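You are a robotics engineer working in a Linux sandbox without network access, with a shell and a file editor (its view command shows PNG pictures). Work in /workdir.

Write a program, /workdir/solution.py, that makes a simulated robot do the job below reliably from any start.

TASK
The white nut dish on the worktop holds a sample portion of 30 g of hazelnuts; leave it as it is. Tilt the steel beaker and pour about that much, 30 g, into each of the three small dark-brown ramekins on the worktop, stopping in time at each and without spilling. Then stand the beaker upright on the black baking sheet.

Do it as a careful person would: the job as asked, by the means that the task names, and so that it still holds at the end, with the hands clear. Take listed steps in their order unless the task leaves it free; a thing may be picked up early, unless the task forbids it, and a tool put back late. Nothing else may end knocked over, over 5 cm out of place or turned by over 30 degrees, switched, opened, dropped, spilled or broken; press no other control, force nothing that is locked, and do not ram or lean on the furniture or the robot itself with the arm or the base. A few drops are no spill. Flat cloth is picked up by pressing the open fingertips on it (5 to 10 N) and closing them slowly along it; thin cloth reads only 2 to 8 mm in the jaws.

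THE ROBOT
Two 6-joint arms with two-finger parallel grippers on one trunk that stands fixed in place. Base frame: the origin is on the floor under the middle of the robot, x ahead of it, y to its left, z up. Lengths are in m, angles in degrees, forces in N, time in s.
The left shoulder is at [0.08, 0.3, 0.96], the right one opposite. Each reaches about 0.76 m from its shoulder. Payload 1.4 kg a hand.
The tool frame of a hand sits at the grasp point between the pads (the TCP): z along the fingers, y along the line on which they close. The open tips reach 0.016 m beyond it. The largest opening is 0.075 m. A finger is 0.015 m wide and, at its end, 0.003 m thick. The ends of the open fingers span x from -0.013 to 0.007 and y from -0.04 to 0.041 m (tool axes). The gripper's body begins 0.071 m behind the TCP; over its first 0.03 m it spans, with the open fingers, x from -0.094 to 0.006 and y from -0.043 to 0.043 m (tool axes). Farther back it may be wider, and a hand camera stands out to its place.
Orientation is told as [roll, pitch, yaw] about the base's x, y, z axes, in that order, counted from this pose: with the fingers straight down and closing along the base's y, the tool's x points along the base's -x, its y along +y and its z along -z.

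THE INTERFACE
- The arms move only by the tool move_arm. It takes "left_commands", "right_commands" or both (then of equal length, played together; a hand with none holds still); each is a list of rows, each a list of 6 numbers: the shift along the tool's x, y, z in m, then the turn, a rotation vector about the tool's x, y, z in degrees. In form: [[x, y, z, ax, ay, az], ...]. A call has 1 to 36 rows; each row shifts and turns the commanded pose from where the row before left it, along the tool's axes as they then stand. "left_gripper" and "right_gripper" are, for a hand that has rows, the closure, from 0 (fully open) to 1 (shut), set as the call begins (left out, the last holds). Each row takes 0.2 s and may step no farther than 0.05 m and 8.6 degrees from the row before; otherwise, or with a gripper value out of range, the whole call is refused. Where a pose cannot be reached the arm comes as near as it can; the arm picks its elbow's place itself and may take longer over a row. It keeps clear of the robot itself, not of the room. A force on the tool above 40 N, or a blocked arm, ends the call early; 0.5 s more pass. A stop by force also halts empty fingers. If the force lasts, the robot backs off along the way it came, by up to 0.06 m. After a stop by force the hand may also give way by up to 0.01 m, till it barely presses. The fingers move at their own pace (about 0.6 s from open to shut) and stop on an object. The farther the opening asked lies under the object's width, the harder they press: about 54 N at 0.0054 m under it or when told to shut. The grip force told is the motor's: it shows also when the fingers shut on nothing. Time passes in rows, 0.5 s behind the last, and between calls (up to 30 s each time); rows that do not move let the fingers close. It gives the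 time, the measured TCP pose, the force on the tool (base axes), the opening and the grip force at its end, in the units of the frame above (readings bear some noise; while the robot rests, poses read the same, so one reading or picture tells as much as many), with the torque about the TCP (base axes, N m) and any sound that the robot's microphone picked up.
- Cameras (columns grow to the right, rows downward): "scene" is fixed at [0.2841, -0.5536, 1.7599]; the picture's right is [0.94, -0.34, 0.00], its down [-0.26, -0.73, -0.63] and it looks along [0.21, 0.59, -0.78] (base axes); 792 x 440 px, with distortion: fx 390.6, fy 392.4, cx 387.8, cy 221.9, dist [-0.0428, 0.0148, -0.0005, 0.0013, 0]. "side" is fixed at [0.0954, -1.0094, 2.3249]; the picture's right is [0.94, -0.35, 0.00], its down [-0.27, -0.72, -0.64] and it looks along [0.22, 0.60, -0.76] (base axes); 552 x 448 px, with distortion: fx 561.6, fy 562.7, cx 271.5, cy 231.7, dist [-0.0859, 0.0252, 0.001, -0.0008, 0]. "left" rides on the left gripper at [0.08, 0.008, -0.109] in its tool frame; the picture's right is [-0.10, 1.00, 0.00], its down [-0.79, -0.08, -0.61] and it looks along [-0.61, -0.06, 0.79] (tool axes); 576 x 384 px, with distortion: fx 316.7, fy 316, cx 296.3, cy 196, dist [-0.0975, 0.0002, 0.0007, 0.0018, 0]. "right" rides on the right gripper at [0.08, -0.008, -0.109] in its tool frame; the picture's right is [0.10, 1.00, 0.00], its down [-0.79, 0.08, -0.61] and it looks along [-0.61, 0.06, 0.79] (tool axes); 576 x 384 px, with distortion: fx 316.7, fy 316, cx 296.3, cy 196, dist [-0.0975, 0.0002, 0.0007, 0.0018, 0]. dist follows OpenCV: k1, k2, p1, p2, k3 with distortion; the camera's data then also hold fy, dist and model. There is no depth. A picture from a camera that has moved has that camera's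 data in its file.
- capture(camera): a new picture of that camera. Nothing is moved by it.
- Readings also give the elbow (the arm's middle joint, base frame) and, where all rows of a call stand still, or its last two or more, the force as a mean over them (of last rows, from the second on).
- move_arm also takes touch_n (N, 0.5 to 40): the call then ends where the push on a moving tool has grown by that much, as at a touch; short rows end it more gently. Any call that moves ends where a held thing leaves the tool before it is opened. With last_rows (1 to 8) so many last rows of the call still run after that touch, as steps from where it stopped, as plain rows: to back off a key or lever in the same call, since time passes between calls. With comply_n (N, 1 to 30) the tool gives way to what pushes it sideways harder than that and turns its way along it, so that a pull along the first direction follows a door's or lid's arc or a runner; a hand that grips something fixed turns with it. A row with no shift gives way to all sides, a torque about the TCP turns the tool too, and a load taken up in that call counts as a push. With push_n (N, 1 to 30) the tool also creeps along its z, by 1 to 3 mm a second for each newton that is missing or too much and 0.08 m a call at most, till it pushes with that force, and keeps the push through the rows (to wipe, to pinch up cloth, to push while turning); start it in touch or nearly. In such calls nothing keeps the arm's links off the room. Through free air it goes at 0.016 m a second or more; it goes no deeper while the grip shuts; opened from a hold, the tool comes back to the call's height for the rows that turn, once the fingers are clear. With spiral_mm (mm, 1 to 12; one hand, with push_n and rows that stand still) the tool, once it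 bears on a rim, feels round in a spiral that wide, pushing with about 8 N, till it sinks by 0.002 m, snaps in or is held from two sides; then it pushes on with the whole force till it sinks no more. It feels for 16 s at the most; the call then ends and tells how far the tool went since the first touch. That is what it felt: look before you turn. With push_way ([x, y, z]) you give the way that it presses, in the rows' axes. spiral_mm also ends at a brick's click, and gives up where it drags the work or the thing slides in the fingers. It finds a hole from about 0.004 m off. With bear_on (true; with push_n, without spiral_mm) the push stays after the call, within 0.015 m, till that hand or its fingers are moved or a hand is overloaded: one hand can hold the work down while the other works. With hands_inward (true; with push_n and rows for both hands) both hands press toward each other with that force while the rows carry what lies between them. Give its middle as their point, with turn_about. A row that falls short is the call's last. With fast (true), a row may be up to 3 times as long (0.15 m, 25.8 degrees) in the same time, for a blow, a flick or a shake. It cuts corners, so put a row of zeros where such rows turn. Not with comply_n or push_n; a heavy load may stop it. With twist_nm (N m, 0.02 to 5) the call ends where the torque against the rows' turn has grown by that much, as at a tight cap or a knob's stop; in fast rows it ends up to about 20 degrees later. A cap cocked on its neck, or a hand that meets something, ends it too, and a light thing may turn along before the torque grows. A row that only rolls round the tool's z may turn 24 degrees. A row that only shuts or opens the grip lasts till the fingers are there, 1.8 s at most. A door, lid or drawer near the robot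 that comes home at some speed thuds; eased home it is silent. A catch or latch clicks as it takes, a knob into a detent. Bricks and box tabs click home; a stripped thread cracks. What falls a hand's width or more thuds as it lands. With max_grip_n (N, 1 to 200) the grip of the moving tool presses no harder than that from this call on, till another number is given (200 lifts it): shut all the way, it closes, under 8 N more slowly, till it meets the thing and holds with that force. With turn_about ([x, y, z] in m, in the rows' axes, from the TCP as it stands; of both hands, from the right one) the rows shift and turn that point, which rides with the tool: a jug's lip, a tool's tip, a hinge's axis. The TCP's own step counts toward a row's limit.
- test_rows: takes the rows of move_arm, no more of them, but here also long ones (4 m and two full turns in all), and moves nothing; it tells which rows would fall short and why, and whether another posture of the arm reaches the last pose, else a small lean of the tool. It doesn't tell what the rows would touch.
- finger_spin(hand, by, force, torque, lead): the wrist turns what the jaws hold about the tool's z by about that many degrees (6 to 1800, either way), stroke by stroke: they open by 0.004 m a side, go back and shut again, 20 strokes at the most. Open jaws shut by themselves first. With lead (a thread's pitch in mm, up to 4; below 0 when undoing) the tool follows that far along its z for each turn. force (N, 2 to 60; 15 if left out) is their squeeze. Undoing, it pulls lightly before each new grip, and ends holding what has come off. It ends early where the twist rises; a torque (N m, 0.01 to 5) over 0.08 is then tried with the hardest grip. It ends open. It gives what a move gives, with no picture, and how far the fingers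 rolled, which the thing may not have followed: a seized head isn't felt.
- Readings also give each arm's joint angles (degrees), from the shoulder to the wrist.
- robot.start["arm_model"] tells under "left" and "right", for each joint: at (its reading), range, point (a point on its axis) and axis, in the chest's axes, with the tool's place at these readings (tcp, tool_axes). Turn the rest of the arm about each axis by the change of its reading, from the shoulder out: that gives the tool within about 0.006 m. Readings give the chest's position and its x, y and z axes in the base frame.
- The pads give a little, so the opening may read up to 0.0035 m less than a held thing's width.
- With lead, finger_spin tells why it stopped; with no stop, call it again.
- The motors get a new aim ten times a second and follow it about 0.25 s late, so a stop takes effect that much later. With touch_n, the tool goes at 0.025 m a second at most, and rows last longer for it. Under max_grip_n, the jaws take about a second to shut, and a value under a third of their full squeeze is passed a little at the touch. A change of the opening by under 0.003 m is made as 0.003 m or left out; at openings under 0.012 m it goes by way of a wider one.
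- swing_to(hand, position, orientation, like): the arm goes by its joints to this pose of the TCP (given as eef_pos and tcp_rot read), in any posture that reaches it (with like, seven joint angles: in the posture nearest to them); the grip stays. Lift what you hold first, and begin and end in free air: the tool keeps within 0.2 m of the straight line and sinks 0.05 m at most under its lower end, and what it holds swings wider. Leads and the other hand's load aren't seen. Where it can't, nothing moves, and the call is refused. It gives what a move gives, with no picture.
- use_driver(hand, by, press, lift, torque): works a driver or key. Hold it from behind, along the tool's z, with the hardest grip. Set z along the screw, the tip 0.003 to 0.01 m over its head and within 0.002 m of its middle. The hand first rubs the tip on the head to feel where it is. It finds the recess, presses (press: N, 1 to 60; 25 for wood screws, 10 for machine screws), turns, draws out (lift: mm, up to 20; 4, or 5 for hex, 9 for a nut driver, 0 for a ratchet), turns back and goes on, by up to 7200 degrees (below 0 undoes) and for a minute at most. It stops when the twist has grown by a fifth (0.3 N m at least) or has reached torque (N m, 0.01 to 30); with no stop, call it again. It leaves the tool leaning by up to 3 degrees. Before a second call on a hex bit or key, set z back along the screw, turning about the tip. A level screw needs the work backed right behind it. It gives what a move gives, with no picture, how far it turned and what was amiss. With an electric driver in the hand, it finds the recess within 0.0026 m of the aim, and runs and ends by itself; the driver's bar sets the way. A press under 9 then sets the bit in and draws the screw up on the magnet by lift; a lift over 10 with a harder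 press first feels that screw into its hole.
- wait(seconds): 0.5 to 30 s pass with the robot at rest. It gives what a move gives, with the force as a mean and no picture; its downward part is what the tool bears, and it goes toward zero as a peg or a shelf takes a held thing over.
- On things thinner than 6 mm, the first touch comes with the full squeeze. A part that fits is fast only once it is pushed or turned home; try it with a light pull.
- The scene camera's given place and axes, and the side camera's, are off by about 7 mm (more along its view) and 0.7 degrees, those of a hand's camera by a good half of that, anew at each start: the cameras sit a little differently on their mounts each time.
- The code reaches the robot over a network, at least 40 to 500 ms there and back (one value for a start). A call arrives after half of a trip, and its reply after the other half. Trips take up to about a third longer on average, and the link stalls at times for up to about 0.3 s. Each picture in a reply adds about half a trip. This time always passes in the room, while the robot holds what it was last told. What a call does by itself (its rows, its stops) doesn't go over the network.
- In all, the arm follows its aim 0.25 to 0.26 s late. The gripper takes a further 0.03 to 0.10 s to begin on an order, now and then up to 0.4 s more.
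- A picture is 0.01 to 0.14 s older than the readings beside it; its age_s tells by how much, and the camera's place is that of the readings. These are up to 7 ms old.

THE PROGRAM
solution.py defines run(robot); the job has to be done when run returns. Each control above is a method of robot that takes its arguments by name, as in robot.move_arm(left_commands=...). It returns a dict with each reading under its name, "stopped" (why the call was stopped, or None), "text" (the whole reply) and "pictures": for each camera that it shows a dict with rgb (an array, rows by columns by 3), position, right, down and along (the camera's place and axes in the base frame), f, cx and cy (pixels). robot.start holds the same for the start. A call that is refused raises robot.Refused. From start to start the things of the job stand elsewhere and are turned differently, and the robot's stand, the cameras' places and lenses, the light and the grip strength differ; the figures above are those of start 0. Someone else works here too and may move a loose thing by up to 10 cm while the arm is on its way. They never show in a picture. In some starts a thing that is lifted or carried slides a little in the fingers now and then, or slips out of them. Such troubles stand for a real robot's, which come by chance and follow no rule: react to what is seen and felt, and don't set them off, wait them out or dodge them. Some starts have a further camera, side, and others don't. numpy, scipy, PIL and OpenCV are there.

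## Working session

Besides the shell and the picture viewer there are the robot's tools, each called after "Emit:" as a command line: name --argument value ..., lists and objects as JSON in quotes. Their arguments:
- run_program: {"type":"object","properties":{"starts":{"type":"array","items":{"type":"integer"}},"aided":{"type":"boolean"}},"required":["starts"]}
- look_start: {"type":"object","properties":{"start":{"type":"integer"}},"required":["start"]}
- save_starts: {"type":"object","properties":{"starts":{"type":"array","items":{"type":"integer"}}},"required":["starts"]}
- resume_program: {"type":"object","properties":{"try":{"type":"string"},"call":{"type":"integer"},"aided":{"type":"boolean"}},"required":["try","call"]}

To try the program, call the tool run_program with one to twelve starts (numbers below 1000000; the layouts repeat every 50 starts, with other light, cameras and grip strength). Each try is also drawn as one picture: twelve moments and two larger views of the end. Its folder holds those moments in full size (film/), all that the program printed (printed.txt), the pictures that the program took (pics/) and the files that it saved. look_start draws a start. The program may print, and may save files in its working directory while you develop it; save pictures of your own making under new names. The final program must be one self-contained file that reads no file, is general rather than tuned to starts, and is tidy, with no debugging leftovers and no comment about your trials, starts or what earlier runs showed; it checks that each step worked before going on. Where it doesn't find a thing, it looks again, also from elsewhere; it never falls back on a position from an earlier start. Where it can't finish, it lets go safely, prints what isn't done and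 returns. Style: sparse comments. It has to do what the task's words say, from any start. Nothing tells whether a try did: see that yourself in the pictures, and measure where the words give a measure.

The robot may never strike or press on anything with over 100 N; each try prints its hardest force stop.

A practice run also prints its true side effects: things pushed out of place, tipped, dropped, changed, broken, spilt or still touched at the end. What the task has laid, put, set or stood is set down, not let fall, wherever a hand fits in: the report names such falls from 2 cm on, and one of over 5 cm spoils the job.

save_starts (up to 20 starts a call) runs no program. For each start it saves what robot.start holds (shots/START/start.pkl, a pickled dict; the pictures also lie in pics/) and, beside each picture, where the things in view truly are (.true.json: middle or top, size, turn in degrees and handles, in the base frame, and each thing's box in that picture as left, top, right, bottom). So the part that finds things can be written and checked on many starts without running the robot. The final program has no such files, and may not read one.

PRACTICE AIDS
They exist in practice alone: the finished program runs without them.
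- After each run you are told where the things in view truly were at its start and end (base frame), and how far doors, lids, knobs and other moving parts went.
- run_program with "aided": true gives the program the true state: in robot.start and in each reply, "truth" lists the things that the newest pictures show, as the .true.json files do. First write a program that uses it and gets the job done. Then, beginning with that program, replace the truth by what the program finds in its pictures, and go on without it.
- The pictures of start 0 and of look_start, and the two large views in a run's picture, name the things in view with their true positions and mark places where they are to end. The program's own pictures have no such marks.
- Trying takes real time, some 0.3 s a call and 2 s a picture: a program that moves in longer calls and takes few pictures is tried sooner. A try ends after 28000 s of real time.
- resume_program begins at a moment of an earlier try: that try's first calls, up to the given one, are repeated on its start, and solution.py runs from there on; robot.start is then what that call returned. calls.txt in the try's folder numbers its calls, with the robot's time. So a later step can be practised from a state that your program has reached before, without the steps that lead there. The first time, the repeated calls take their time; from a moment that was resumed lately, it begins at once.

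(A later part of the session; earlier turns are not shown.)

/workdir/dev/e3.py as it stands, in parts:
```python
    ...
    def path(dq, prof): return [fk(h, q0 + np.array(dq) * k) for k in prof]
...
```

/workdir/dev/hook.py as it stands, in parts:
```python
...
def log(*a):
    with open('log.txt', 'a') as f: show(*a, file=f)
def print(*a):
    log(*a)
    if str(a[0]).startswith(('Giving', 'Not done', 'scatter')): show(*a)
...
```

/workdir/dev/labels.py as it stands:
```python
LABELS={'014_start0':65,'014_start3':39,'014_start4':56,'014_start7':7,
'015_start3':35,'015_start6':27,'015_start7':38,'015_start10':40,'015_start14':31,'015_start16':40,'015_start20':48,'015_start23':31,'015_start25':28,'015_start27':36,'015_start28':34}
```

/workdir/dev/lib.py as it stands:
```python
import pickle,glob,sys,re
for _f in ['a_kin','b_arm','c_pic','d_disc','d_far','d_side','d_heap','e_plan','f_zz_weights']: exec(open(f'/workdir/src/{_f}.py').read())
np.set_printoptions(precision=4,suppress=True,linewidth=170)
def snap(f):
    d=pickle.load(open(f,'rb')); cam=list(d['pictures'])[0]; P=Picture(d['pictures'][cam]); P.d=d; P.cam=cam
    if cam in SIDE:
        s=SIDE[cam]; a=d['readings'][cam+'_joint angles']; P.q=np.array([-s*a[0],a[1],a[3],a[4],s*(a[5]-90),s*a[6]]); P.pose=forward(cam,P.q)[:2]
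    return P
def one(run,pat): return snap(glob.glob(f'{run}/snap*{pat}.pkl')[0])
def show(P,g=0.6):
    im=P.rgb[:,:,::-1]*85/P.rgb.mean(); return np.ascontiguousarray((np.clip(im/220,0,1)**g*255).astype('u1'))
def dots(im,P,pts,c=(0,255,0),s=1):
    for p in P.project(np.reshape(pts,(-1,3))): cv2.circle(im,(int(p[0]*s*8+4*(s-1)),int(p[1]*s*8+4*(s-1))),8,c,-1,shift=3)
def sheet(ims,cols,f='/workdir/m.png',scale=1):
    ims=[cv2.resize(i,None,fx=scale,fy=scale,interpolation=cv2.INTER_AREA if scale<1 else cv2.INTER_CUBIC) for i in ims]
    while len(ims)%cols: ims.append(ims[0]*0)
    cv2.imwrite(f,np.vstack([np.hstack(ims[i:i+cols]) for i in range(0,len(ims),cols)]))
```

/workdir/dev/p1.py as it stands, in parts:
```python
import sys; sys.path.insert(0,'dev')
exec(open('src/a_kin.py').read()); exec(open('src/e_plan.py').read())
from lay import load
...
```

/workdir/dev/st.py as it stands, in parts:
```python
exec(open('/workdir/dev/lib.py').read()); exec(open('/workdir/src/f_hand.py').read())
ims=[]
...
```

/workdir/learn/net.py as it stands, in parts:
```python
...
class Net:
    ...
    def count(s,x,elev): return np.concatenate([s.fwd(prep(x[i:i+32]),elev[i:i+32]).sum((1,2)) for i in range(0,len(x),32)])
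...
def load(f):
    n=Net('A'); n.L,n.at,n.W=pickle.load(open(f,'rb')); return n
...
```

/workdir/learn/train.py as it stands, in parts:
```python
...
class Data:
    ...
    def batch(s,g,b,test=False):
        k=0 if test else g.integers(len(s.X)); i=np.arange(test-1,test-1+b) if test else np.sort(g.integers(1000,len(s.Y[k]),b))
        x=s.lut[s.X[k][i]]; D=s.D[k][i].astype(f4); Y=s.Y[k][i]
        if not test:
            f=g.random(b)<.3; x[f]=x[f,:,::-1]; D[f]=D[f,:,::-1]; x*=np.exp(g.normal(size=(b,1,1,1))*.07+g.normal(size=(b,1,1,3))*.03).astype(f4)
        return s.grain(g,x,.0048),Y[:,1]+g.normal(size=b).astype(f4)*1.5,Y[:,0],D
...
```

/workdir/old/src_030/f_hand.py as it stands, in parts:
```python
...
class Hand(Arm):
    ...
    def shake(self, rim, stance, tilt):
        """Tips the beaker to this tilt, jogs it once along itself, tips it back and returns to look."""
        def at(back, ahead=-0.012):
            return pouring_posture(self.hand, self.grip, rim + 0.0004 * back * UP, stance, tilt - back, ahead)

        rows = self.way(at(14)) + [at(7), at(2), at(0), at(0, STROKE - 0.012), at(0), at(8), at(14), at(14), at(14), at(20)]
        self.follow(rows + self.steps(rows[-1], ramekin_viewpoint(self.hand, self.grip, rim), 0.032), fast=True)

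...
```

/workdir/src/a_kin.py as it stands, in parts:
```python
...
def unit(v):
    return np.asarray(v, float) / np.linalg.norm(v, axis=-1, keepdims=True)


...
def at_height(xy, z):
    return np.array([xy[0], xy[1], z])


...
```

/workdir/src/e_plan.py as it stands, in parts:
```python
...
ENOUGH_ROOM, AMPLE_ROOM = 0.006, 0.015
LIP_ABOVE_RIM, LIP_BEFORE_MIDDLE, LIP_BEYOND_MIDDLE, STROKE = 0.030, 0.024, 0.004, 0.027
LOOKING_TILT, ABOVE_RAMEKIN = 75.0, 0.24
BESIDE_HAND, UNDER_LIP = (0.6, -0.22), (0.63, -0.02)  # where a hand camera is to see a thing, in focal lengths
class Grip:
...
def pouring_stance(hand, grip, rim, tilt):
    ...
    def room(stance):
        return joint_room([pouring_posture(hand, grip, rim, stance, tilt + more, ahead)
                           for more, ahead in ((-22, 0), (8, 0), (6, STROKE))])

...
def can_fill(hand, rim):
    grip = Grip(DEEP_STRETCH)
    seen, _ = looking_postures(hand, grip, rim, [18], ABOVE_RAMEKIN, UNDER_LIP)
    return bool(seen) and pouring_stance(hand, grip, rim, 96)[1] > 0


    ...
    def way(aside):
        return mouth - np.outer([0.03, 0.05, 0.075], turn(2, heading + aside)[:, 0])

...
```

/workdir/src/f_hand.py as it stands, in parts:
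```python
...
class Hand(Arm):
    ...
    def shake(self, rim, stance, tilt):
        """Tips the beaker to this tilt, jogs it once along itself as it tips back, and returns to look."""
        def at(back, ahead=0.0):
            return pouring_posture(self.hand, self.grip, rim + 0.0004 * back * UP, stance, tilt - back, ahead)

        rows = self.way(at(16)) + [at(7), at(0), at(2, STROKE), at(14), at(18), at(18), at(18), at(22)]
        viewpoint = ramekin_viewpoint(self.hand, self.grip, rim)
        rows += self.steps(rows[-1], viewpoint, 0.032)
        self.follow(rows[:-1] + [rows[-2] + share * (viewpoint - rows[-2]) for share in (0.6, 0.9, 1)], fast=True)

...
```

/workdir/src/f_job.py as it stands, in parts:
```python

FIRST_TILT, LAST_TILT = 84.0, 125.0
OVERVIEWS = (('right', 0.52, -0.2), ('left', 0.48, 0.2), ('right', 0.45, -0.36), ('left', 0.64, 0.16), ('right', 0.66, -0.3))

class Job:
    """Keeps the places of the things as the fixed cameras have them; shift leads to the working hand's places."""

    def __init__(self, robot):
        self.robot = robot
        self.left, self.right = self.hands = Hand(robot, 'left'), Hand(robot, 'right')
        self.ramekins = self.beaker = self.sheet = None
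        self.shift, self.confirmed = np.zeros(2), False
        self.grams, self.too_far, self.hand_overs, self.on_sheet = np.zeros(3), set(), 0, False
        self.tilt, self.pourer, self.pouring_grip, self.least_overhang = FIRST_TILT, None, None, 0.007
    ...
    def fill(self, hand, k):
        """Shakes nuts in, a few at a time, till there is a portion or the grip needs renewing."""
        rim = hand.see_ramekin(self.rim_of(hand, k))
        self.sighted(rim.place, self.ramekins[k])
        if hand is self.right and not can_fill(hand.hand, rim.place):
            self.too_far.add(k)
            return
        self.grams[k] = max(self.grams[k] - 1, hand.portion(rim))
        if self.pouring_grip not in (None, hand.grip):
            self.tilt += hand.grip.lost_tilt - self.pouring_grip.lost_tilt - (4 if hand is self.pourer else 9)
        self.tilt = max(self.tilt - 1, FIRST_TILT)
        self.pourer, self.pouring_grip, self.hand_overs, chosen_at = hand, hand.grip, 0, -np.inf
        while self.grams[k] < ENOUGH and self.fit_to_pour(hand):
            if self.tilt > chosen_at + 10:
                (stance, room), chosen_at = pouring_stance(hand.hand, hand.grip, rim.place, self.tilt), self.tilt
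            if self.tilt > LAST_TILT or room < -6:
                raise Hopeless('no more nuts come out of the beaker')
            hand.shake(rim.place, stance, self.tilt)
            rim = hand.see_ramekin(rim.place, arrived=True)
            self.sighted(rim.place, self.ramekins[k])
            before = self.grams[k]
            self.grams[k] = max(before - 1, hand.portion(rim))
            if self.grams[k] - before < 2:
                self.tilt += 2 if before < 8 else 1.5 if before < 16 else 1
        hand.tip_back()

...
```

```bash
cd /workdir/learn && cat train.py gen.py ev.py | head -120; ls -la; tail -3 b.log
```

```text
import sys,time,glob; sys.path.insert(0,'/workdir/learn')
from net import *
class Data:
    def __init__(s,seeds):
        s.X=[np.load(f'/workdir/learn/x{k}.npy',mmap_mode='r') for k in seeds]; Z=[np.load(f'/workdir/learn/y{k}.npz') for k in seeds]; s.D=[z['D'] for z in Z]; s.Y=[z['Y'] for z in Z]
        g=np.random.default_rng(0); z=g.normal(size=(600,64,3)).astype(f4)*.6+g.normal(size=(600,64,1)).astype(f4)*.8; z=np.tile(z,(1,1,1))
        s.noise=cv2.GaussianBlur(g.normal(size=(700,700,3)).astype(f4)*.6+g.normal(size=(700,700,1)).astype(f4)*.8,(0,0),.55)*1.7; s.lut=((np.arange(256)/255)**2*2.6).astype(f4)
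    def grain(s,g,x,level):
        for im in x:
            i,j=g.integers(0,636,2); im+=s.noise[i:i+64,j:j+64]*f4(level*np.exp(g.normal()*.55))+f4(g.normal()*.003+.002)
        return x
    def batch(s,g,b,test=False):
        k=0 if test else g.integers(len(s.X)); i=np.arange(test-1,test-1+b) if test else np.sort(g.integers(1000,len(s.Y[k]),b))
        x=s.lut[s.X[k][i]]; D=s.D[k][i].astype(f4); Y=s.Y[k][i]
        if not test:
            f=g.random(b)<.3; x[f]=x[f,:,::-1]; D[f]=D[f,:,::-1]; x*=np.exp(g.normal(size=(b,1,1,1))*.07+g.normal(size=(b,1,1,3))*.03).astype(f4)
        return s.grain(g,x,.0048),Y[:,1]+g.normal(size=b).astype(f4)*1.5,Y[:,0],D
def synth_grad(d,n,D,wd):
    e=d.sum((1,2))-n; sc=1+n/16; return (2*wd*(d-D)/np.sqrt(sc)[:,None,None]+(np.clip(e/sc,-1.5,1.5)/sc)[:,None,None]).astype(f4)
def test(net,data):
    g=np.random.default_rng(0); x,el,n,_=data.batch(g,1000,1); e=net.count(x,el)-n; m=(n>19)&(n<37)
    return 'synth 20-36: bias %.2f sd %.2f | <8: %.2f'%(e[m].mean(),e[m].std(),np.sqrt(np.mean(e[n<8]**2)))
if __name__=='__main__':
    arch,steps,out=sys.argv[1],int(sys.argv[2]),sys.argv[3]; data=Data([int(a) for a in sys.argv[4].split(',')]); net=load(arch) if arch.endswith('.pkl') else Net(arch); opt=Adam(net.W); g=np.random.default_rng(steps); t=time.time(); b=16
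    print(sum(w.size for w in net.W),'weights')
    for it in range(steps):
        x,el,n,D=data.batch(g,b); d=net.fwd(prep(x),el); f=it/steps
        opt.step(net.W,net.back(synth_grad(d,n,D,6*(1-.7*f))/b),2e-3*min(1,(it+1)/300)*(.01+.99*(1-f)))
        if (it+1)%(steps//10)==0: print(it+1,int(time.time()-t),test(net,data),flush=True); net.save(out)
import sys; sys.path.insert(0,'/workdir/learn')
from synth import *
seed,N=int(sys.argv[1]),int(sys.argv[2]); g=np.random.default_rng(seed)
X=np.lib.format.open_memmap(f'x{seed}.npy','w+','u1',(N,64,64,3)); D=np.zeros((N,16,16),'f2'); Y=np.zeros((N,2),'f4'); t=(np.arange(16)+.5)/8-1; i=0
while i<N:
    n,out=sample(g,2)
    for im,elev,uv,cc in out[:N-i]:
        X[i]=np.rint(np.sqrt(np.clip(im/2.6,0,1))*255); Y[i]=n,elev
        if n:
            r=np.hypot(*uv.T); uv=uv*np.minimum(1,.88/np.maximum(r,1e-6))[:,None]
            a,b=[np.exp(-.5*((t-uv[:,k,None])/.11)**2) for k in (0,1)]; D[i]=(b/b.sum(1,keepdims=True)).T@(a/a.sum(1,keepdims=True))
        i+=1
X.flush(); np.savez(f'y{seed}.npz',D=D,Y=Y)
import sys; sys.path.insert(0,'/workdir/learn')
from net import *; from real import *
exec(open('/workdir/dev/labels.py').read())
L16={6:27,10:32,14:24,16:34,20:34,25:36,28:33}; L17={4:189,20:102,6:86,10:92,14:74,16:105,25:73,28:86,38:106,32:73}
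R=runs()
def groups():
    """(name, grams, [list of views per ramekin])"""
    G=[]
    for k,g in LABELS.items():
        V=R[k]; G.append((k,g,[[v for v in V if v['tag'] in ('F','Fa','Fb','Fc')] or V[-1:]]))
    for s,g in L16.items(): G.append((f'016_{s}',g,[[v for v in R[f'016_start{s}'] if v['tag']=='2_F']]))
    for s,g in L17.items(): G.append((f'017_{s}',g,[[v for v in R[f'017_start{s}'] if v['tag']==f'{k}_F'] for k in range(3)]))
    return G
def cnt(net,V): return net.count(np.array([small(v) for v in V]),np.array([v['elev'] for v in V],f4))*1.08
if __name__=='__main__':
    nets=[load(f) for f in sys.argv[1:]]; np.set_printoptions(precision=1,suppress=True,linewidth=170); E=[]
    for name,g,parts in groups():
        c=[[cnt(n,p) for p in parts] for n in nets]; tot=[sum(x.mean() for x in cc) for cc in c]
        print(name,g,np.array(tot),'|',*c[0]); 
        if g<120: E.append(np.array(tot)/g)
    print(np.mean(E,0).round(3).tolist(),np.std(E,0).round(3).tolist())
    V=[v for k in R for v in R[k] if re.search('empty|E',v['tag'])]
    for n in nets: c=cnt(n,V); print('empty',np.percentile(c,[0,5,50,95,100]))
total 1011016
drwxr-xr-x  2 agent agent      4096 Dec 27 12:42 .
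drwxr-xr-x 10 agent agent      4096 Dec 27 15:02 ..
-rw-r--r--  1 agent agent       421 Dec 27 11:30 P.json
-rw-r--r--  1 agent agent       537 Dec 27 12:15 a.log
-rw-r--r--  1 agent agent     53600 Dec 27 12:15 a.pkl
-rw-r--r--  1 agent agent     53600 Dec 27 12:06 a0.pkl
-rw-r--r--  1 agent agent       531 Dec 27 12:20 b.log
-rw-r--r--  1 agent agent     95958 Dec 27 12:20 b.pkl
-rw-r--r--  1 agent agent      1333 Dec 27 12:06 build.py
-rw-r--r--  1 agent agent       629 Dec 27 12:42 dose.py
-rw-r--r--  1 agent agent  10324460 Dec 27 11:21 empties.pkl
-rw-r--r--  1 agent agent      1386 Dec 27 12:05 ev.py
-rw-r--r--  1 agent agent      2449 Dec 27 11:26 fit.py
-rw-r--r--  1 agent agent         0 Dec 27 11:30 g1.log
-rw-r--r--  1 agent agent         0 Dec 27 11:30 g2.log
-rw-r--r--  1 agent agent       712 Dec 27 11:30 gen.py
-rw-r--r--  1 agent agent      1935 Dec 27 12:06 heap_head.py
-rw-r--r--  1 agent agent       928 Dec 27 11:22 look.py
-rw-r--r--  1 agent agent      3254 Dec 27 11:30 net.py
-rw-r--r--  1 agent agent      1254 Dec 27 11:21 real.py
-rw-r--r--  1 agent agent     10965 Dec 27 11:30 synth.py
-rw-r--r--  1 agent agent      2283 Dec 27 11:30 train.py
-rw-r--r--  1 agent agent 491520128 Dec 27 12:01 x1.npy
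-rw-r--r--  1 agent agent 491520128 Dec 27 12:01 x2.npy
-rw-r--r--  1 agent agent  20800490 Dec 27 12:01 y1.npz
-rw-r--r--  1 agent agent  20800490 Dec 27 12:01 y2.npz
-rw-r--r--  1 agent agent       541 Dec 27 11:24 zoom.py
16000 882 synth 20-36: bias 0.28 sd 2.35 | <8: 0.96
18000 983 synth 20-36: bias 0.27 sd 2.41 | <8: 0.85
20000 1096 synth 20-36: bias 0.23 sd 2.29 | <8: 0.91
```

```bash
cd /workdir/learn && python - <<'E'
import sys; sys.path.insert(0,'/workdir/learn')
from train import *
data=Data([1]); net=load('b.pkl'); g=np.random.default_rng(0); E=[]
for k in range(6):
    x,el,n,_=data.batch(g,1000,1+1000*k); E.append(np.c_[el,n,net.count(x,el)])
E=np.vstack(E); m=(E[:,1]>19)&(E[:,1]<34)
for lo in range(36,72,4):
    s=m&(E[:,0]>=lo)&(E[:,0]<lo+4); e=E[s,2]-E[s,1]; print(lo,s.sum(),e.mean().round(2),e.std().round(2))
E
cd /workdir; python - <<'E'
exec(open('/workdir/dev/lib.py').read())
for run in sorted(glob.glob('runs/03[01]*')):
    o=[]
    for f in sorted(glob.glob(run+'/snap*_?_t*')):
        k=re.search(r'_(left|right)_(\d)_t',f); o.append((k[1][0]+k[2],f))
    s=''
    for k,f in dict(o).items():
        P=snap(f); e=np.array(P.d['extra']); p,A=P.pose; s+=' %s el%.0f p%.0f'%(k,np.degrees(np.arcsin(unit(P.eye-e)[2])),np.degrees(np.arcsin(-A[2,2])))
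    print(run[5:],s)
E
```

```text
36 101 -0.03 2.09
40 322 0.08 2.47
44 660 0.09 2.05
48 539 0.21 2.14
52 353 0.26 1.95
56 179 0.65 2.26
60 134 0.42 2.23
64 90 0.16 2.27
68 69 0.66 2.26
030_start1  r0 el51 p28 l0 el52 p27 l2 el53 p26 l1 el52 p27
030_start10  r2 el46 p22 r1 el52 p27 r0 el52 p27
030_start13  l2 el48 p24 l1 el52 p27 l0 el52 p28
030_start14  r2 el47 p21 r0 el50 p24 r1 el52 p28
030_start3  r0 el44 p20 r2 el52 p27 r1 el52 p28
030_start4  r2 el51 p28 r0 el51 p28 r1 el51 p28
030_start6  r2 el43 p17 r1 el50 p26 r0 el51 p28
030_start7  r2 el47 p26 r0 el50 p29 r1 el51 p28
030_start72  r0 el52 p28 l2 el52 p28 l1 el50 p29
030_start76  r0 el48 p21 r1 el52 p27 l2 el51 p28
031_start54  r2 el51 p29 r1 el50 p29 r0 el52 p27
031_start56  r0 el48 p24 r1 el51 p28 l2 el51 p28
031_start60  r1 el50 p23 r2 el52 p27 r0 el52 p28
031_start80  r1 el50 p23 r0 el50 p29 l0 el51 p28 l2 el51 p28
```

```bash
cd /workdir && python - <<'E'
p='src/f_hand.py'; s=open(p).read()
s=s.replace('''"""Tips the beaker to this tilt, jogs it once along itself as it tips back, and returns to look."""''','''"""Tips the beaker to this tilt, jogs it once along itself, tips it back and returns to look."""''')
s=s.replace("rows = self.way(at(16)) + [at(7), at(0), at(2, STROKE), at(14), at(18), at(18), at(18), at(22)]","rows = self.way(at(14)) + [at(7), at(2), at(0), at(0, STROKE), at(0), at(8), at(14), at(14), at(14), at(20)]")
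open(p,'w').write(s)
p='src/e_plan.py'; s=open(p).read()
s=s.replace("STROKE = 0.030, 0.024, 0.004, 0.027","STROKE = 0.029, 0.029, 0.002, 0.022").replace("((-22, 0), (8, 0), (6, STROKE))","((-20, 0), (8, 0), (8, STROKE))").replace("LOOKING_TILT, ABOVE_RAMEKIN = 75.0","LOOKING_TILT, ABOVE_RAMEKIN = 69.0")
open(p,'w').write(s)
p='src/f_job.py'; s=open(p).read()
s=s.replace('''            self.tilt += hand.grip.lost_tilt - self.pouring_grip.lost_tilt - (4 if hand is self.pourer else 9)
        self.tilt = max(self.tilt - 1, FIRST_TILT)
''','''            caution = 4 if hand is self.pourer else 9
            self.tilt = max(self.tilt + hand.grip.lost_tilt - self.pouring_grip.lost_tilt - caution, FIRST_TILT)
''').replace("FIRST_TILT, LAST_TILT = 84.0, 125.0","FIRST_TILT, LAST_TILT = 83.0, 125.0")
s=s.replace('''            if self.grams[k] - before < 2:
                self.tilt += 2 if before < 8 else 1.5 if before < 16 else 1
''','''            self.tilt += tilt_change(self.grams[k], self.grams[k] - before)
''').replace('''class Job:
''','''def tilt_change(grams, dose):
    """More tilt while nothing comes; less after a dose, as nuts that have begun to run come more easily."""
    if dose < 2:
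        return 2 if grams < 3 else 1.3 if grams < 12 else 0.8
    return -0.5 - 0.15 * dose if grams > 7 else 0


class Job:
''')
open(p,'w').write(s)
E
cat > dev/w3.py <<'E'
ENOUGH = 35
def BEFORE(spy):
    global STROKE
    STROKE = (0.022, 0.015)[int(spy.start['pictures']['scene']['position'][0] * 1e4) % 2]; log('stroke', STROKE)
E
cat dev/p5.py | head -20; dev/mk.sh dev/hook.py dev/w1.py dev/w3.py && python -u dev/smoke.py 029_start33 60 | tail -5
python - <<'E'
exec(open('/workdir/dev/lib.py').read())
for lt in (75,69):
    LOOKING_TILT=lt; bad=[]
    for s in range(40):
        try: d=pickle.load(open(f'/workdir/shots/{s}/start.pkl','rb'))
        except: continue
        import json
        T=[t for f in glob.glob(f'/workdir/shots/{s}/pics/*scene*.true.json') for t in (lambda j: j if isinstance(j,list) else j.get('things',j))(json.load(open(f)))]
        rs=[np.r_[t['middle'][:2],.961] for t in T if t['name']=='ramekin']
        if not all(can_fill('right',r) for r in rs): bad.append(s)
        assert all(can_fill('left',r) for r in rs) or not print('left',s,[r for r in rs if not can_fill('left',r)])
    print(lt,bad)
E
```

```text
exec(open('/workdir/dev/lib.py').read()); sys.path.insert(0,'dev'); from lay import load
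import time
for s,L in load().items():
    rams=np.array([r['centre'][:2] for r in L['ram']]); S=Sheet(L['sheet'][0]['centre'],L['sheet'][0]['yaw']); m=at_height(L['beaker'][0]['centre'],1.045); t=time.time(); o='%d'%s
    want='right' if all(can_fill('right',at_height(r,TOP+RAMEKIN_HEIGHT)) for r in rams) else 'left'; a={}
    for h in 'right','left':
        g,hd,room=choose_grip(h,m,rams,S); o+=' %s s%.2f r%.0f'%(h[0],g.stretch,1000*room); a[h]=max(g.stretch,.3)+30*max(AMPLE_ROOM-room,0)-.07*(h==want)
    p=relay_spot('right',Grip(0),'left',1.045,rams,S)
    g,hd,room=choose_grip('left',p[0],rams,S) if p else (Grip(9),0,0)
    print(o,want[0],'->',min(a,key=a.get)[0],'relay s%.2f r%.0f'%(g.stretch,1000*room),end=' | ' if s%2==0 else '\n')
built
smoke: enoughTraceback (most recent call last):
  File "<stdin>", line 9, in <module>
KeyError: 'middle'
```

```bash
cd /workdir && python - <<'E'
exec(open('/workdir/dev/lib.py').read()); sys.path.insert(0,'dev'); from lay import load
for lt in (75,69):
    LOOKING_TILT=lt; bad=[]; lb=[]
    for s,L in load().items():
        rs=[at_height(r['centre'],.961) for r in L['ram']]
        if not all(can_fill('right',r) for r in rs): bad.append(s)
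        if not all(can_fill('left',r) for r in rs): lb.append(s)
    print(lt,bad,lb)
E
```

```text
75 [0, 1, 2, 5, 9, 12, 13, 15, 18, 19, 21, 22, 26, 29, 31, 32, 35, 36, 39] [18]
69 [0, 1, 2, 5, 9, 12, 13, 15, 18, 19, 21, 22, 26, 29, 31, 32, 35, 36, 39] [18]
```

Emit:
run_program --starts '[60,110,104,106,83,84,85,3,103,86]' --aided true

```text
start 60: the program ran to its end; ended at 364 s after 169 calls; force stops 0; side effects: none; picture: runs/033_start60/film.png
truly, at the start (base frame, m): steel beaker middle [0.578, -0.124, 0.983], turned 78.0 degrees; ramekin middle [0.436, 0.014, 0.941], turned 96.0 degrees; ramekin middle [0.446, 0.249, 0.941], turned -140.0 degrees; ramekin middle [0.57, 0.05, 0.941], turned 49.0 degrees; small baking sheet middle [0.395, -0.311, 0.929], turned 85.0 degrees; bowl cupboard drawer middle [0.549, 0.25, 0.792], slid to 0.0 (shut 0.0, open 0.41); food box cupboard drawer middle [0.55, -0.265, 0.793], slid to 0.0 (shut 0.0, open 0.41)
truly, at the end (base frame, m): steel beaker middle [0.405, -0.312, 0.987], turned 63.0 degrees; ramekin middle [0.436, 0.014, 0.941], turned 96.0 degrees; ramekin middle [0.446, 0.249, 0.941], turned -140.0 degrees; ramekin middle [0.57, 0.05, 0.941], turned 49.0 degrees; small baking sheet middle [0.395, -0.311, 0.929], turned 85.0 degrees; bowl cupboard drawer middle [0.549, 0.25, 0.792], slid to 0.0 (shut 0.0, open 0.41); food box cupboard drawer middle [0.55, -0.265, 0.793], slid to 0.0 (shut 0.0, open 0.41)
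truly, parts that move: bowl cupboard drawer slides from 0 (shut) to 410 (open) mm: 0 at the start, 0 to 0 on the way, 0 at the end; food box cupboard drawer slides from 0 (shut) to 410 (open) mm: 0 at the start, 0 to 0 on the way, 0 at the end; back right hob knob turns from 0 (shut) to 240 (open) degrees: -0 at the start, -0 to -0 on the way, -0 at the end; switch turns from 0 (shut) to 14 (open) degrees: 0 at the start, 0 to 0 on the way, 0 at the end; lid turns from 0 (shut) to 82 (open) degrees: -0 at the start, -0 to -0 on the way, -0 at the end; front right hob knob turns from 0 (shut) to 240 (open) degrees: -0 at the start, -0 to -0 on the way, -0 at the end
R 1:35 2:39 0:37 c169 t364 real 1426

start 110: the program ran to its end; ended at 519 s after 245 calls; force stops 0; side effects: none; picture: runs/033_start110/film.png
truly, at the start (base frame, m): steel beaker middle [0.578, -0.124, 0.983], turned 78.0 degrees; ramekin middle [0.436, 0.014, 0.941], turned 96.0 degrees; ramekin middle [0.446, 0.249, 0.941], turned -140.0 degrees; ramekin middle [0.57, 0.05, 0.941], turned 49.0 degrees; small baking sheet middle [0.395, -0.311, 0.929], turned 85.0 degrees; bowl cupboard drawer middle [0.549, 0.25, 0.792], slid to 0.0 (shut 0.0, open 0.41); food box cupboard drawer middle [0.55, -0.265, 0.793], slid to 0.0 (shut 0.0, open 0.41)
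truly, at the end (base frame, m): steel beaker middle [0.417, -0.301, 0.987], turned 67.0 degrees; ramekin middle [0.436, 0.014, 0.941], turned 96.0 degrees; ramekin middle [0.446, 0.249, 0.941], turned -140.0 degrees; ramekin middle [0.57, 0.05, 0.941], turned 49.0 degrees; small baking sheet middle [0.395, -0.311, 0.929], turned 85.0 degrees; bowl cupboard drawer middle [0.549, 0.25, 0.792], slid to 0.0 (shut 0.0, open 0.41); food box cupboard drawer middle [0.55, -0.265, 0.793], slid to 0.0 (shut 0.0, open 0.41)
truly, parts that move: bowl cupboard drawer slides from 0 (shut) to 410 (open) mm: 0 at the start, 0 to 0 on the way, 0 at the end; food box cupboard drawer slides from 0 (shut) to 410 (open) mm: 0 at the start, 0 to 0 on the way, 0 at the end; switch turns from 0 (shut) to 14 (open) degrees: 0 at the start, 0 to 0 on the way, 0 at the end; lid turns from 0 (shut) to 82 (open) degrees: -0 at the start, -0 to -0 on the way, -0 at the end; lid turns from 0 (shut) to 82 (open) degrees: -0 at the start, -0 to -0 on the way, -0 at the end; front right hob knob turns from 0 (shut) to 240 (open) degrees: -0 at the start, -0 to -0 on the way, -0 at the end
R 0:37 R 2:36 R 1:39 c245 t519 real 1967

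start 104: the program ran to its end; ended at 728 s after 407 calls; force stops 0; side effects: steel beaker tipped; spilled 30 ml or g; steel beaker was dropped, not set down; something was spilt; picture: runs/033_start104/film.png
truly, at the start (base frame, m): steel beaker middle [0.675, -0.162, 0.983], turned 36.0 degrees; ramekin middle [0.427, -0.043, 0.941], turned -33.0 degrees; ramekin middle [0.476, 0.164, 0.941], turned -169.0 degrees; ramekin middle [0.619, 0.039, 0.941], turned 24.0 degrees; small baking sheet middle [0.463, -0.284, 0.929], turned 110.0 degrees; bowl cupboard drawer middle [0.599, 0.25, 0.792], slid to 0.0 (shut 0.0, open 0.41); front right hob knob middle [0.391, 0.66, 0.805], turned to -0.0 degrees (shut 0.0, open 240.0)
truly, at the end (base frame, m): steel beaker middle [0.604, 0.233, 0.951], turned 33.0 degrees; ramekin middle [0.427, -0.043, 0.941], turned -33.0 degrees; ramekin middle [0.476, 0.164, 0.941], turned -169.0 degrees; ramekin middle [0.625, 0.04, 0.941], turned 22.0 degrees; small baking sheet middle [0.463, -0.284, 0.929], turned 110.0 degrees; front right hob knob middle [0.391, 0.66, 0.805], turned to -0.0 degrees (shut 0.0, open 240.0); bowl cupboard drawer middle [0.599, 0.25, 0.792], slid to 0.0 (shut 0.0, open 0.41); food box cupboard drawer middle [0.6, -0.265, 0.793], slid to 0.0 (shut 0.0, open 0.41)
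truly, parts that move: bowl cupboard drawer slides from 0 (shut) to 410 (open) mm: 0 at the start, 0 to 0 on the way, 0 at the end; front right hob knob turns from 0 (shut) to 240 (open) degrees: -0 at the start, -0 to -0 on the way, -0 at the end; food box cupboard drawer slides from 0 (shut) to 410 (open) mm: 0 at the start, 0 to 0 on the way, 0 at the end; switch turns from 0 (shut) to 14 (open) degrees: 0 at the start, 0 to 0 on the way, 0 at the end; lid turns from 0 (shut) to 82 (open) degrees: -0 at the start, -0 to -0 on the way, -0 at the end
Giving up: the job makes no headway.
Not done: 2 of the ramekins lack their portion.
Not done: the beaker is not known to stand on the baking sheet.
R 2:38 R R 0:7 R c407 t728 real 2456

start 106: the program ran to its end; ended at 868 s after 449 calls; force stops 0; side effects: none; picture: runs/033_start106/film.png
truly, at the start (base frame, m): steel beaker middle [0.609, -0.034, 0.983], turned -12.0 degrees; ramekin middle [0.464, 0.008, 0.941], turned 52.0 degrees; ramekin middle [0.427, 0.244, 0.941], turned 16.0 degrees; ramekin middle [0.631, 0.121, 0.941], turned -6.0 degrees; small baking sheet middle [0.466, -0.279, 0.929], turned 0.0 degrees; bowl cupboard drawer middle [0.599, 0.25, 0.792], slid to 0.0 (shut 0.0, open 0.41); front right hob knob middle [0.391, 0.66, 0.805], turned to -0.0 degrees (shut 0.0, open 240.0)
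truly, at the end (base frame, m): steel beaker middle [0.476, -0.278, 0.987], turned -21.0 degrees; ramekin middle [0.464, 0.008, 0.941], turned 52.0 degrees; ramekin middle [0.427, 0.244, 0.941], turned 16.0 degrees; ramekin middle [0.631, 0.121, 0.941], turned -6.0 degrees; small baking sheet middle [0.466, -0.279, 0.929], turned 0.0 degrees; front right hob knob middle [0.391, 0.66, 0.805], turned to -0.0 degrees (shut 0.0, open 240.0); food box cupboard drawer middle [0.6, -0.265, 0.793], slid to 0.0 (shut 0.0, open 0.41); bowl cupboard drawer middle [0.599, 0.25, 0.792], slid to 0.0 (shut 0.0, open 0.41)
truly, parts that move: bowl cupboard drawer slides from 0 (shut) to 410 (open) mm: 0 at the start, 0 to 0 on the way, 0 at the end; front right hob knob turns from 0 (shut) to 240 (open) degrees: -0 at the start, -0 to -0 on the way, -0 at the end; food box cupboard drawer slides from 0 (shut) to 410 (open) mm: 0 at the start, 0 to 0 on the way, 0 at the end; switch turns from 0 (shut) to 14 (open) degrees: 0 at the start, 0 to 0 on the way, 0 at the end; lid turns from 0 (shut) to 82 (open) degrees: -0 at the start, -0 to -0 on the way, -0 at the end
Giving up: dev cap.
Not done: 3 of the ramekins lack their portion.
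R 2:28 L 2:27 R 1:14 R 1:17 R 1:17 R 1:23 R R 1:23 R c449 t868 real 3095

start 83: the program ran to its end; ended at 363 s after 160 calls; force stops 0; side effects: none; picture: runs/033_start83/film.png
truly, at the start (base frame, m): steel beaker middle [0.708, -0.161, 0.983], turned -134.0 degrees; ramekin middle [0.492, -0.127, 0.941], turned -144.0 degrees; ramekin middle [0.498, 0.122, 0.941], turned -66.0 degrees; ramekin middle [0.667, -0.037, 0.941], turned 10.0 degrees; small baking sheet middle [0.567, -0.355, 0.929], turned -159.0 degrees; front right hob knob middle [0.441, 0.61, 0.805], turned to -0.0 degrees (shut 0.0, open 240.0); food box cupboard drawer middle [0.65, -0.315, 0.793], slid to 0.0 (shut 0.0, open 0.41); bowl cupboard drawer middle [0.649, 0.2, 0.792], slid to 0.0 (shut 0.0, open 0.41)
truly, at the end (base frame, m): steel beaker middle [0.584, -0.36, 0.987], turned 159.0 degrees; ramekin middle [0.492, -0.127, 0.941], turned -144.0 degrees; ramekin middle [0.498, 0.122, 0.941], turned -66.0 degrees; ramekin middle [0.667, -0.037, 0.941], turned 10.0 degrees; small baking sheet middle [0.567, -0.355, 0.929], turned -159.0 degrees; front right hob knob middle [0.441, 0.61, 0.805], turned to -0.0 degrees (shut 0.0, open 240.0); back right hob knob middle [0.441, 0.685, 0.805], turned to -0.0 degrees (shut 0.0, open 240.0)
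truly, parts that move: front right hob knob turns from 0 (shut) to 240 (open) degrees: -0 at the start, -0 to -0 on the way, -0 at the end; food box cupboard drawer slides from 0 (shut) to 410 (open) mm: 0 at the start, 0 to 0 on the way, 0 at the end; bowl cupboard drawer slides from 0 (shut) to 410 (open) mm: 0 at the start, 0 to 0 on the way, 0 at the end; back right hob knob turns from 0 (shut) to 240 (open) degrees: -0 at the start, -0 to -0 on the way, -0 at the end; switch turns from 0 (shut) to 14 (open) degrees: 0 at the start, 0 to 0 on the way, 0 at the end; lid turns from 0 (shut) to 82 (open) degrees: -0 at the start, -0 to -0 on the way, -0 at the end; lid turns from 0 (shut) to 82 (open) degrees: -0 at the start, -0 to -0 on the way, -0 at the end
R 2:36 0:36 1:40 c160 t362 real 1390

start 84: the program ran to its end; ended at 423 s after 188 calls; force stops 0; side effects: none; picture: runs/033_start84/film.png
truly, at the start (base frame, m): steel beaker middle [0.74, -0.139, 0.983], turned -125.0 degrees; ramekin middle [0.474, -0.023, 0.941], turned 69.0 degrees; ramekin middle [0.481, 0.16, 0.941], turned -162.0 degrees; ramekin middle [0.626, 0.048, 0.941], turned 34.0 degrees; small baking sheet middle [0.644, -0.377, 0.93], turned -2.0 degrees; food box cupboard drawer middle [0.65, -0.265, 0.793], slid to 0.0 (shut 0.0, open 0.41); bowl cupboard drawer middle [0.649, 0.25, 0.792], slid to 0.0 (shut 0.0, open 0.41)
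truly, at the end (base frame, m): steel beaker middle [0.656, -0.383, 0.988], turned -150.0 degrees; ramekin middle [0.474, -0.023, 0.941], turned 69.0 degrees; ramekin middle [0.481, 0.16, 0.941], turned -162.0 degrees; ramekin middle [0.625, 0.049, 0.941], turned 34.0 degrees; small baking sheet middle [0.644, -0.377, 0.93], turned -2.0 degrees
truly, parts that move: food box cupboard drawer slides from 0 (shut) to 410 (open) mm: 0 at the start, 0 to 0 on the way, 0 at the end; bowl cupboard drawer slides from 0 (shut) to 410 (open) mm: 0 at the start, 0 to 0 on the way, 0 at the end; switch turns from 0 (shut) to 14 (open) degrees: 0 at the start, 0 to 0 on the way, 0 at the end; lid turns from 0 (shut) to 82 (open) degrees: -0 at the start, -0 to -0 on the way, -0 at the end
R 2:35 0:38 1:37 c188 t423 real 1642

start 85: the program ran to its end; ended at 529 s after 239 calls; force stops 0; side effects: none; picture: runs/033_start85/film.png
truly, at the start (base frame, m): steel beaker middle [0.72, -0.077, 0.983], turned -23.0 degrees; ramekin middle [0.51, -0.014, 0.941], turned 87.0 degrees; ramekin middle [0.519, 0.211, 0.941], turned -54.0 degrees; ramekin middle [0.679, 0.107, 0.941], turned -156.0 degrees; small baking sheet middle [0.624, -0.342, 0.929], turned -11.0 degrees; food box cupboard drawer middle [0.7, -0.265, 0.793], slid to 0.0 (shut 0.0, open 0.41); bowl cupboard drawer middle [0.699, 0.25, 0.792], slid to 0.0 (shut 0.0, open 0.41)
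truly, at the end (base frame, m): steel beaker middle [0.642, -0.343, 0.987], turned -42.0 degrees; ramekin middle [0.51, -0.014, 0.941], turned 87.0 degrees; ramekin middle [0.519, 0.211, 0.941], turned -54.0 degrees; ramekin middle [0.679, 0.107, 0.941], turned -156.0 degrees; small baking sheet middle [0.624, -0.342, 0.929], turned -11.0 degrees; front right hob knob middle [0.491, 0.66, 0.805], turned to -0.0 degrees (shut 0.0, open 240.0)
truly, parts that move: food box cupboard drawer slides from 0 (shut) to 410 (open) mm: 0 at the start, 0 to 0 on the way, 0 at the end; bowl cupboard drawer slides from 0 (shut) to 410 (open) mm: 0 at the start, 0 to 0 on the way, 0 at the end; front right hob knob turns from 0 (shut) to 240 (open) degrees: -0 at the start, -0 to -0 on the way, -0 at the end; switch turns from 0 (shut) to 14 (open) degrees: 0 at the start, 0 to 0 on the way, 0 at the end; lid turns from 0 (shut) to 82 (open) degrees: -0 at the start, -0 to -0 on the way, -0 at the end
R 0:41 1:37 L 2:36 R c239 t529 real 1959

start 3: the program ran to its end; ended at 1066 s after 446 calls; force stops 0; side effects: none; picture: runs/033_start3/film.png
truly, at the start (base frame, m): steel beaker middle [0.581, -0.151, 0.983], turned 46.0 degrees; ramekin middle [0.47, -0.025, 0.941], turned -176.0 degrees; ramekin middle [0.523, 0.204, 0.941], turned 3.0 degrees; ramekin middle [0.617, 0.026, 0.941], turned -174.0 degrees; small baking sheet middle [0.563, -0.347, 0.93], turned 94.0 degrees; food box cupboard drawer middle [0.6, -0.265, 0.793], slid to 0.0 (shut 0.0, open 0.41); bowl cupboard drawer middle [0.599, 0.25, 0.792], slid to 0.0 (shut 0.0, open 0.41)
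truly, at the end (base frame, m): steel beaker middle [0.58, -0.347, 0.988], turned 26.0 degrees; ramekin middle [0.47, -0.025, 0.941], turned -176.0 degrees; ramekin middle [0.523, 0.204, 0.941], turned 3.0 degrees; ramekin middle [0.612, 0.025, 0.941], turned -178.0 degrees; small baking sheet middle [0.563, -0.347, 0.93], turned 94.0 degrees; food box cupboard drawer middle [0.6, -0.265, 0.793], slid to 0.0 (shut 0.0, open 0.41); bowl cupboard drawer middle [0.599, 0.25, 0.792], slid to 0.0 (shut 0.0, open 0.41)
truly, parts that move: food box cupboard drawer slides from 0 (shut) to 410 (open) mm: 0 at the start, 0 to 0 on the way, 0 at the end; bowl cupboard drawer slides from 0 (shut) to 410 (open) mm: 0 at the start, 0 to 0 on the way, 0 at the end; lid turns from 0 (shut) to 82 (open) degrees: -0 at the start, -0 to -0 on the way, -0 at the end; switch turns from 0 (shut) to 14 (open) degrees: 0 at the start, 0 to 0 on the way, 0 at the end; lid turns from 0 (shut) to 82 (open) degrees: -0 at the start, -0 to -0 on the way, -0 at the end
Giving up: dev cap.
Not done: 2 of the ramekins lack their portion.
R 0:19 R R 0:19 R 0:37 2:21 R 2:22 R 2:29 R 2:30 R c446 t1066 real 3395

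start 103: the program ran to its end; ended at 351 s after 170 calls; force stops 0; side effects: none; picture: runs/033_start103/film.png
truly, at the start (base frame, m): steel beaker middle [0.581, -0.151, 0.983], turned 46.0 degrees; ramekin middle [0.47, -0.025, 0.941], turned -176.0 degrees; ramekin middle [0.523, 0.204, 0.941], turned 3.0 degrees; ramekin middle [0.617, 0.026, 0.941], turned -174.0 degrees; small baking sheet middle [0.563, -0.347, 0.93], turned 94.0 degrees; food box cupboard drawer middle [0.6, -0.265, 0.793], slid to 0.0 (shut 0.0, open 0.41); bowl cupboard drawer middle [0.599, 0.25, 0.792], slid to 0.0 (shut 0.0, open 0.41); front right hob knob middle [0.391, 0.66, 0.805], turned to -0.0 degrees (shut 0.0, open 240.0)
truly, at the end (base frame, m): steel beaker middle [0.581, -0.347, 0.988], turned 31.0 degrees; ramekin middle [0.47, -0.025, 0.941], turned -176.0 degrees; ramekin middle [0.523, 0.204, 0.941], turned 3.0 degrees; ramekin middle [0.617, 0.026, 0.941], turned -175.0 degrees; small baking sheet middle [0.563, -0.347, 0.93], turned 94.0 degrees; front right hob knob middle [0.391, 0.66, 0.805], turned to -0.0 degrees (shut 0.0, open 240.0); food box cupboard drawer middle [0.6, -0.265, 0.793], slid to 0.0 (shut 0.0, open 0.41); bowl cupboard drawer middle [0.599, 0.25, 0.792], slid to 0.0 (shut 0.0, open 0.41)
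truly, parts that move: food box cupboard drawer slides from 0 (shut) to 410 (open) mm: 0 at the start, 0 to 0 on the way, 0 at the end; bowl cupboard drawer slides from 0 (shut) to 410 (open) mm: 0 at the start, 0 to 0 on the way, 0 at the end; front right hob knob turns from 0 (shut) to 240 (open) degrees: -0 at the start, -0 to -0 on the way, -0 at the end; lid turns from 0 (shut) to 82 (open) degrees: -0 at the start, -0 to -0 on the way, -0 at the end; switch turns from 0 (shut) to 14 (open) degrees: 0 at the start, 0 to 0 on the way, 0 at the end
R 0:37 2:36 1:36 c170 t351 real 1452

start 86: the program ran to its end; ended at 404 s after 213 calls; force stops 0; side effects: steel beaker tipped; spilled 25 ml or g; steel beaker was dropped, not set down; something was spilt; picture: runs/033_start86/film.png
truly, at the start (base frame, m): steel beaker middle [0.725, -0.059, 0.983], turned -136.0 degrees; ramekin middle [0.551, 0.067, 0.941], turned -151.0 degrees; ramekin middle [0.481, 0.27, 0.941], turned 106.0 degrees; ramekin middle [0.678, 0.152, 0.941], turned -175.0 degrees; small baking sheet middle [0.563, -0.31, 0.93], turned -102.0 degrees; bowl cupboard drawer middle [0.649, 0.3, 0.792], slid to 0.0 (shut 0.0, open 0.41); food box cupboard drawer middle [0.65, -0.215, 0.793], slid to 0.0 (shut 0.0, open 0.41)
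truly, at the end (base frame, m): steel beaker middle [0.618, 0.254, 0.951], turned 29.0 degrees; ramekin middle [0.551, 0.067, 0.941], turned -151.0 degrees; ramekin middle [0.481, 0.27, 0.941], turned 106.0 degrees; ramekin middle [0.678, 0.152, 0.941], turned -175.0 degrees; small baking sheet middle [0.563, -0.31, 0.93], turned -102.0 degrees
truly, parts that move: bowl cupboard drawer slides from 0 (shut) to 410 (open) mm: 0 at the start, 0 to 0 on the way, 0 at the end; food box cupboard drawer slides from 0 (shut) to 410 (open) mm: 0 at the start, 0 to 0 on the way, 0 at the end; switch turns from 0 (shut) to 14 (open) degrees: 0 at the start, 0 to 0 on the way, 0 at the end
Giving up: the job makes no headway.
Not done: 3 of the ramekins lack their portion.
Not done: the beaker is not known to stand on the baking sheet.
R c213 t403 real 1263
```

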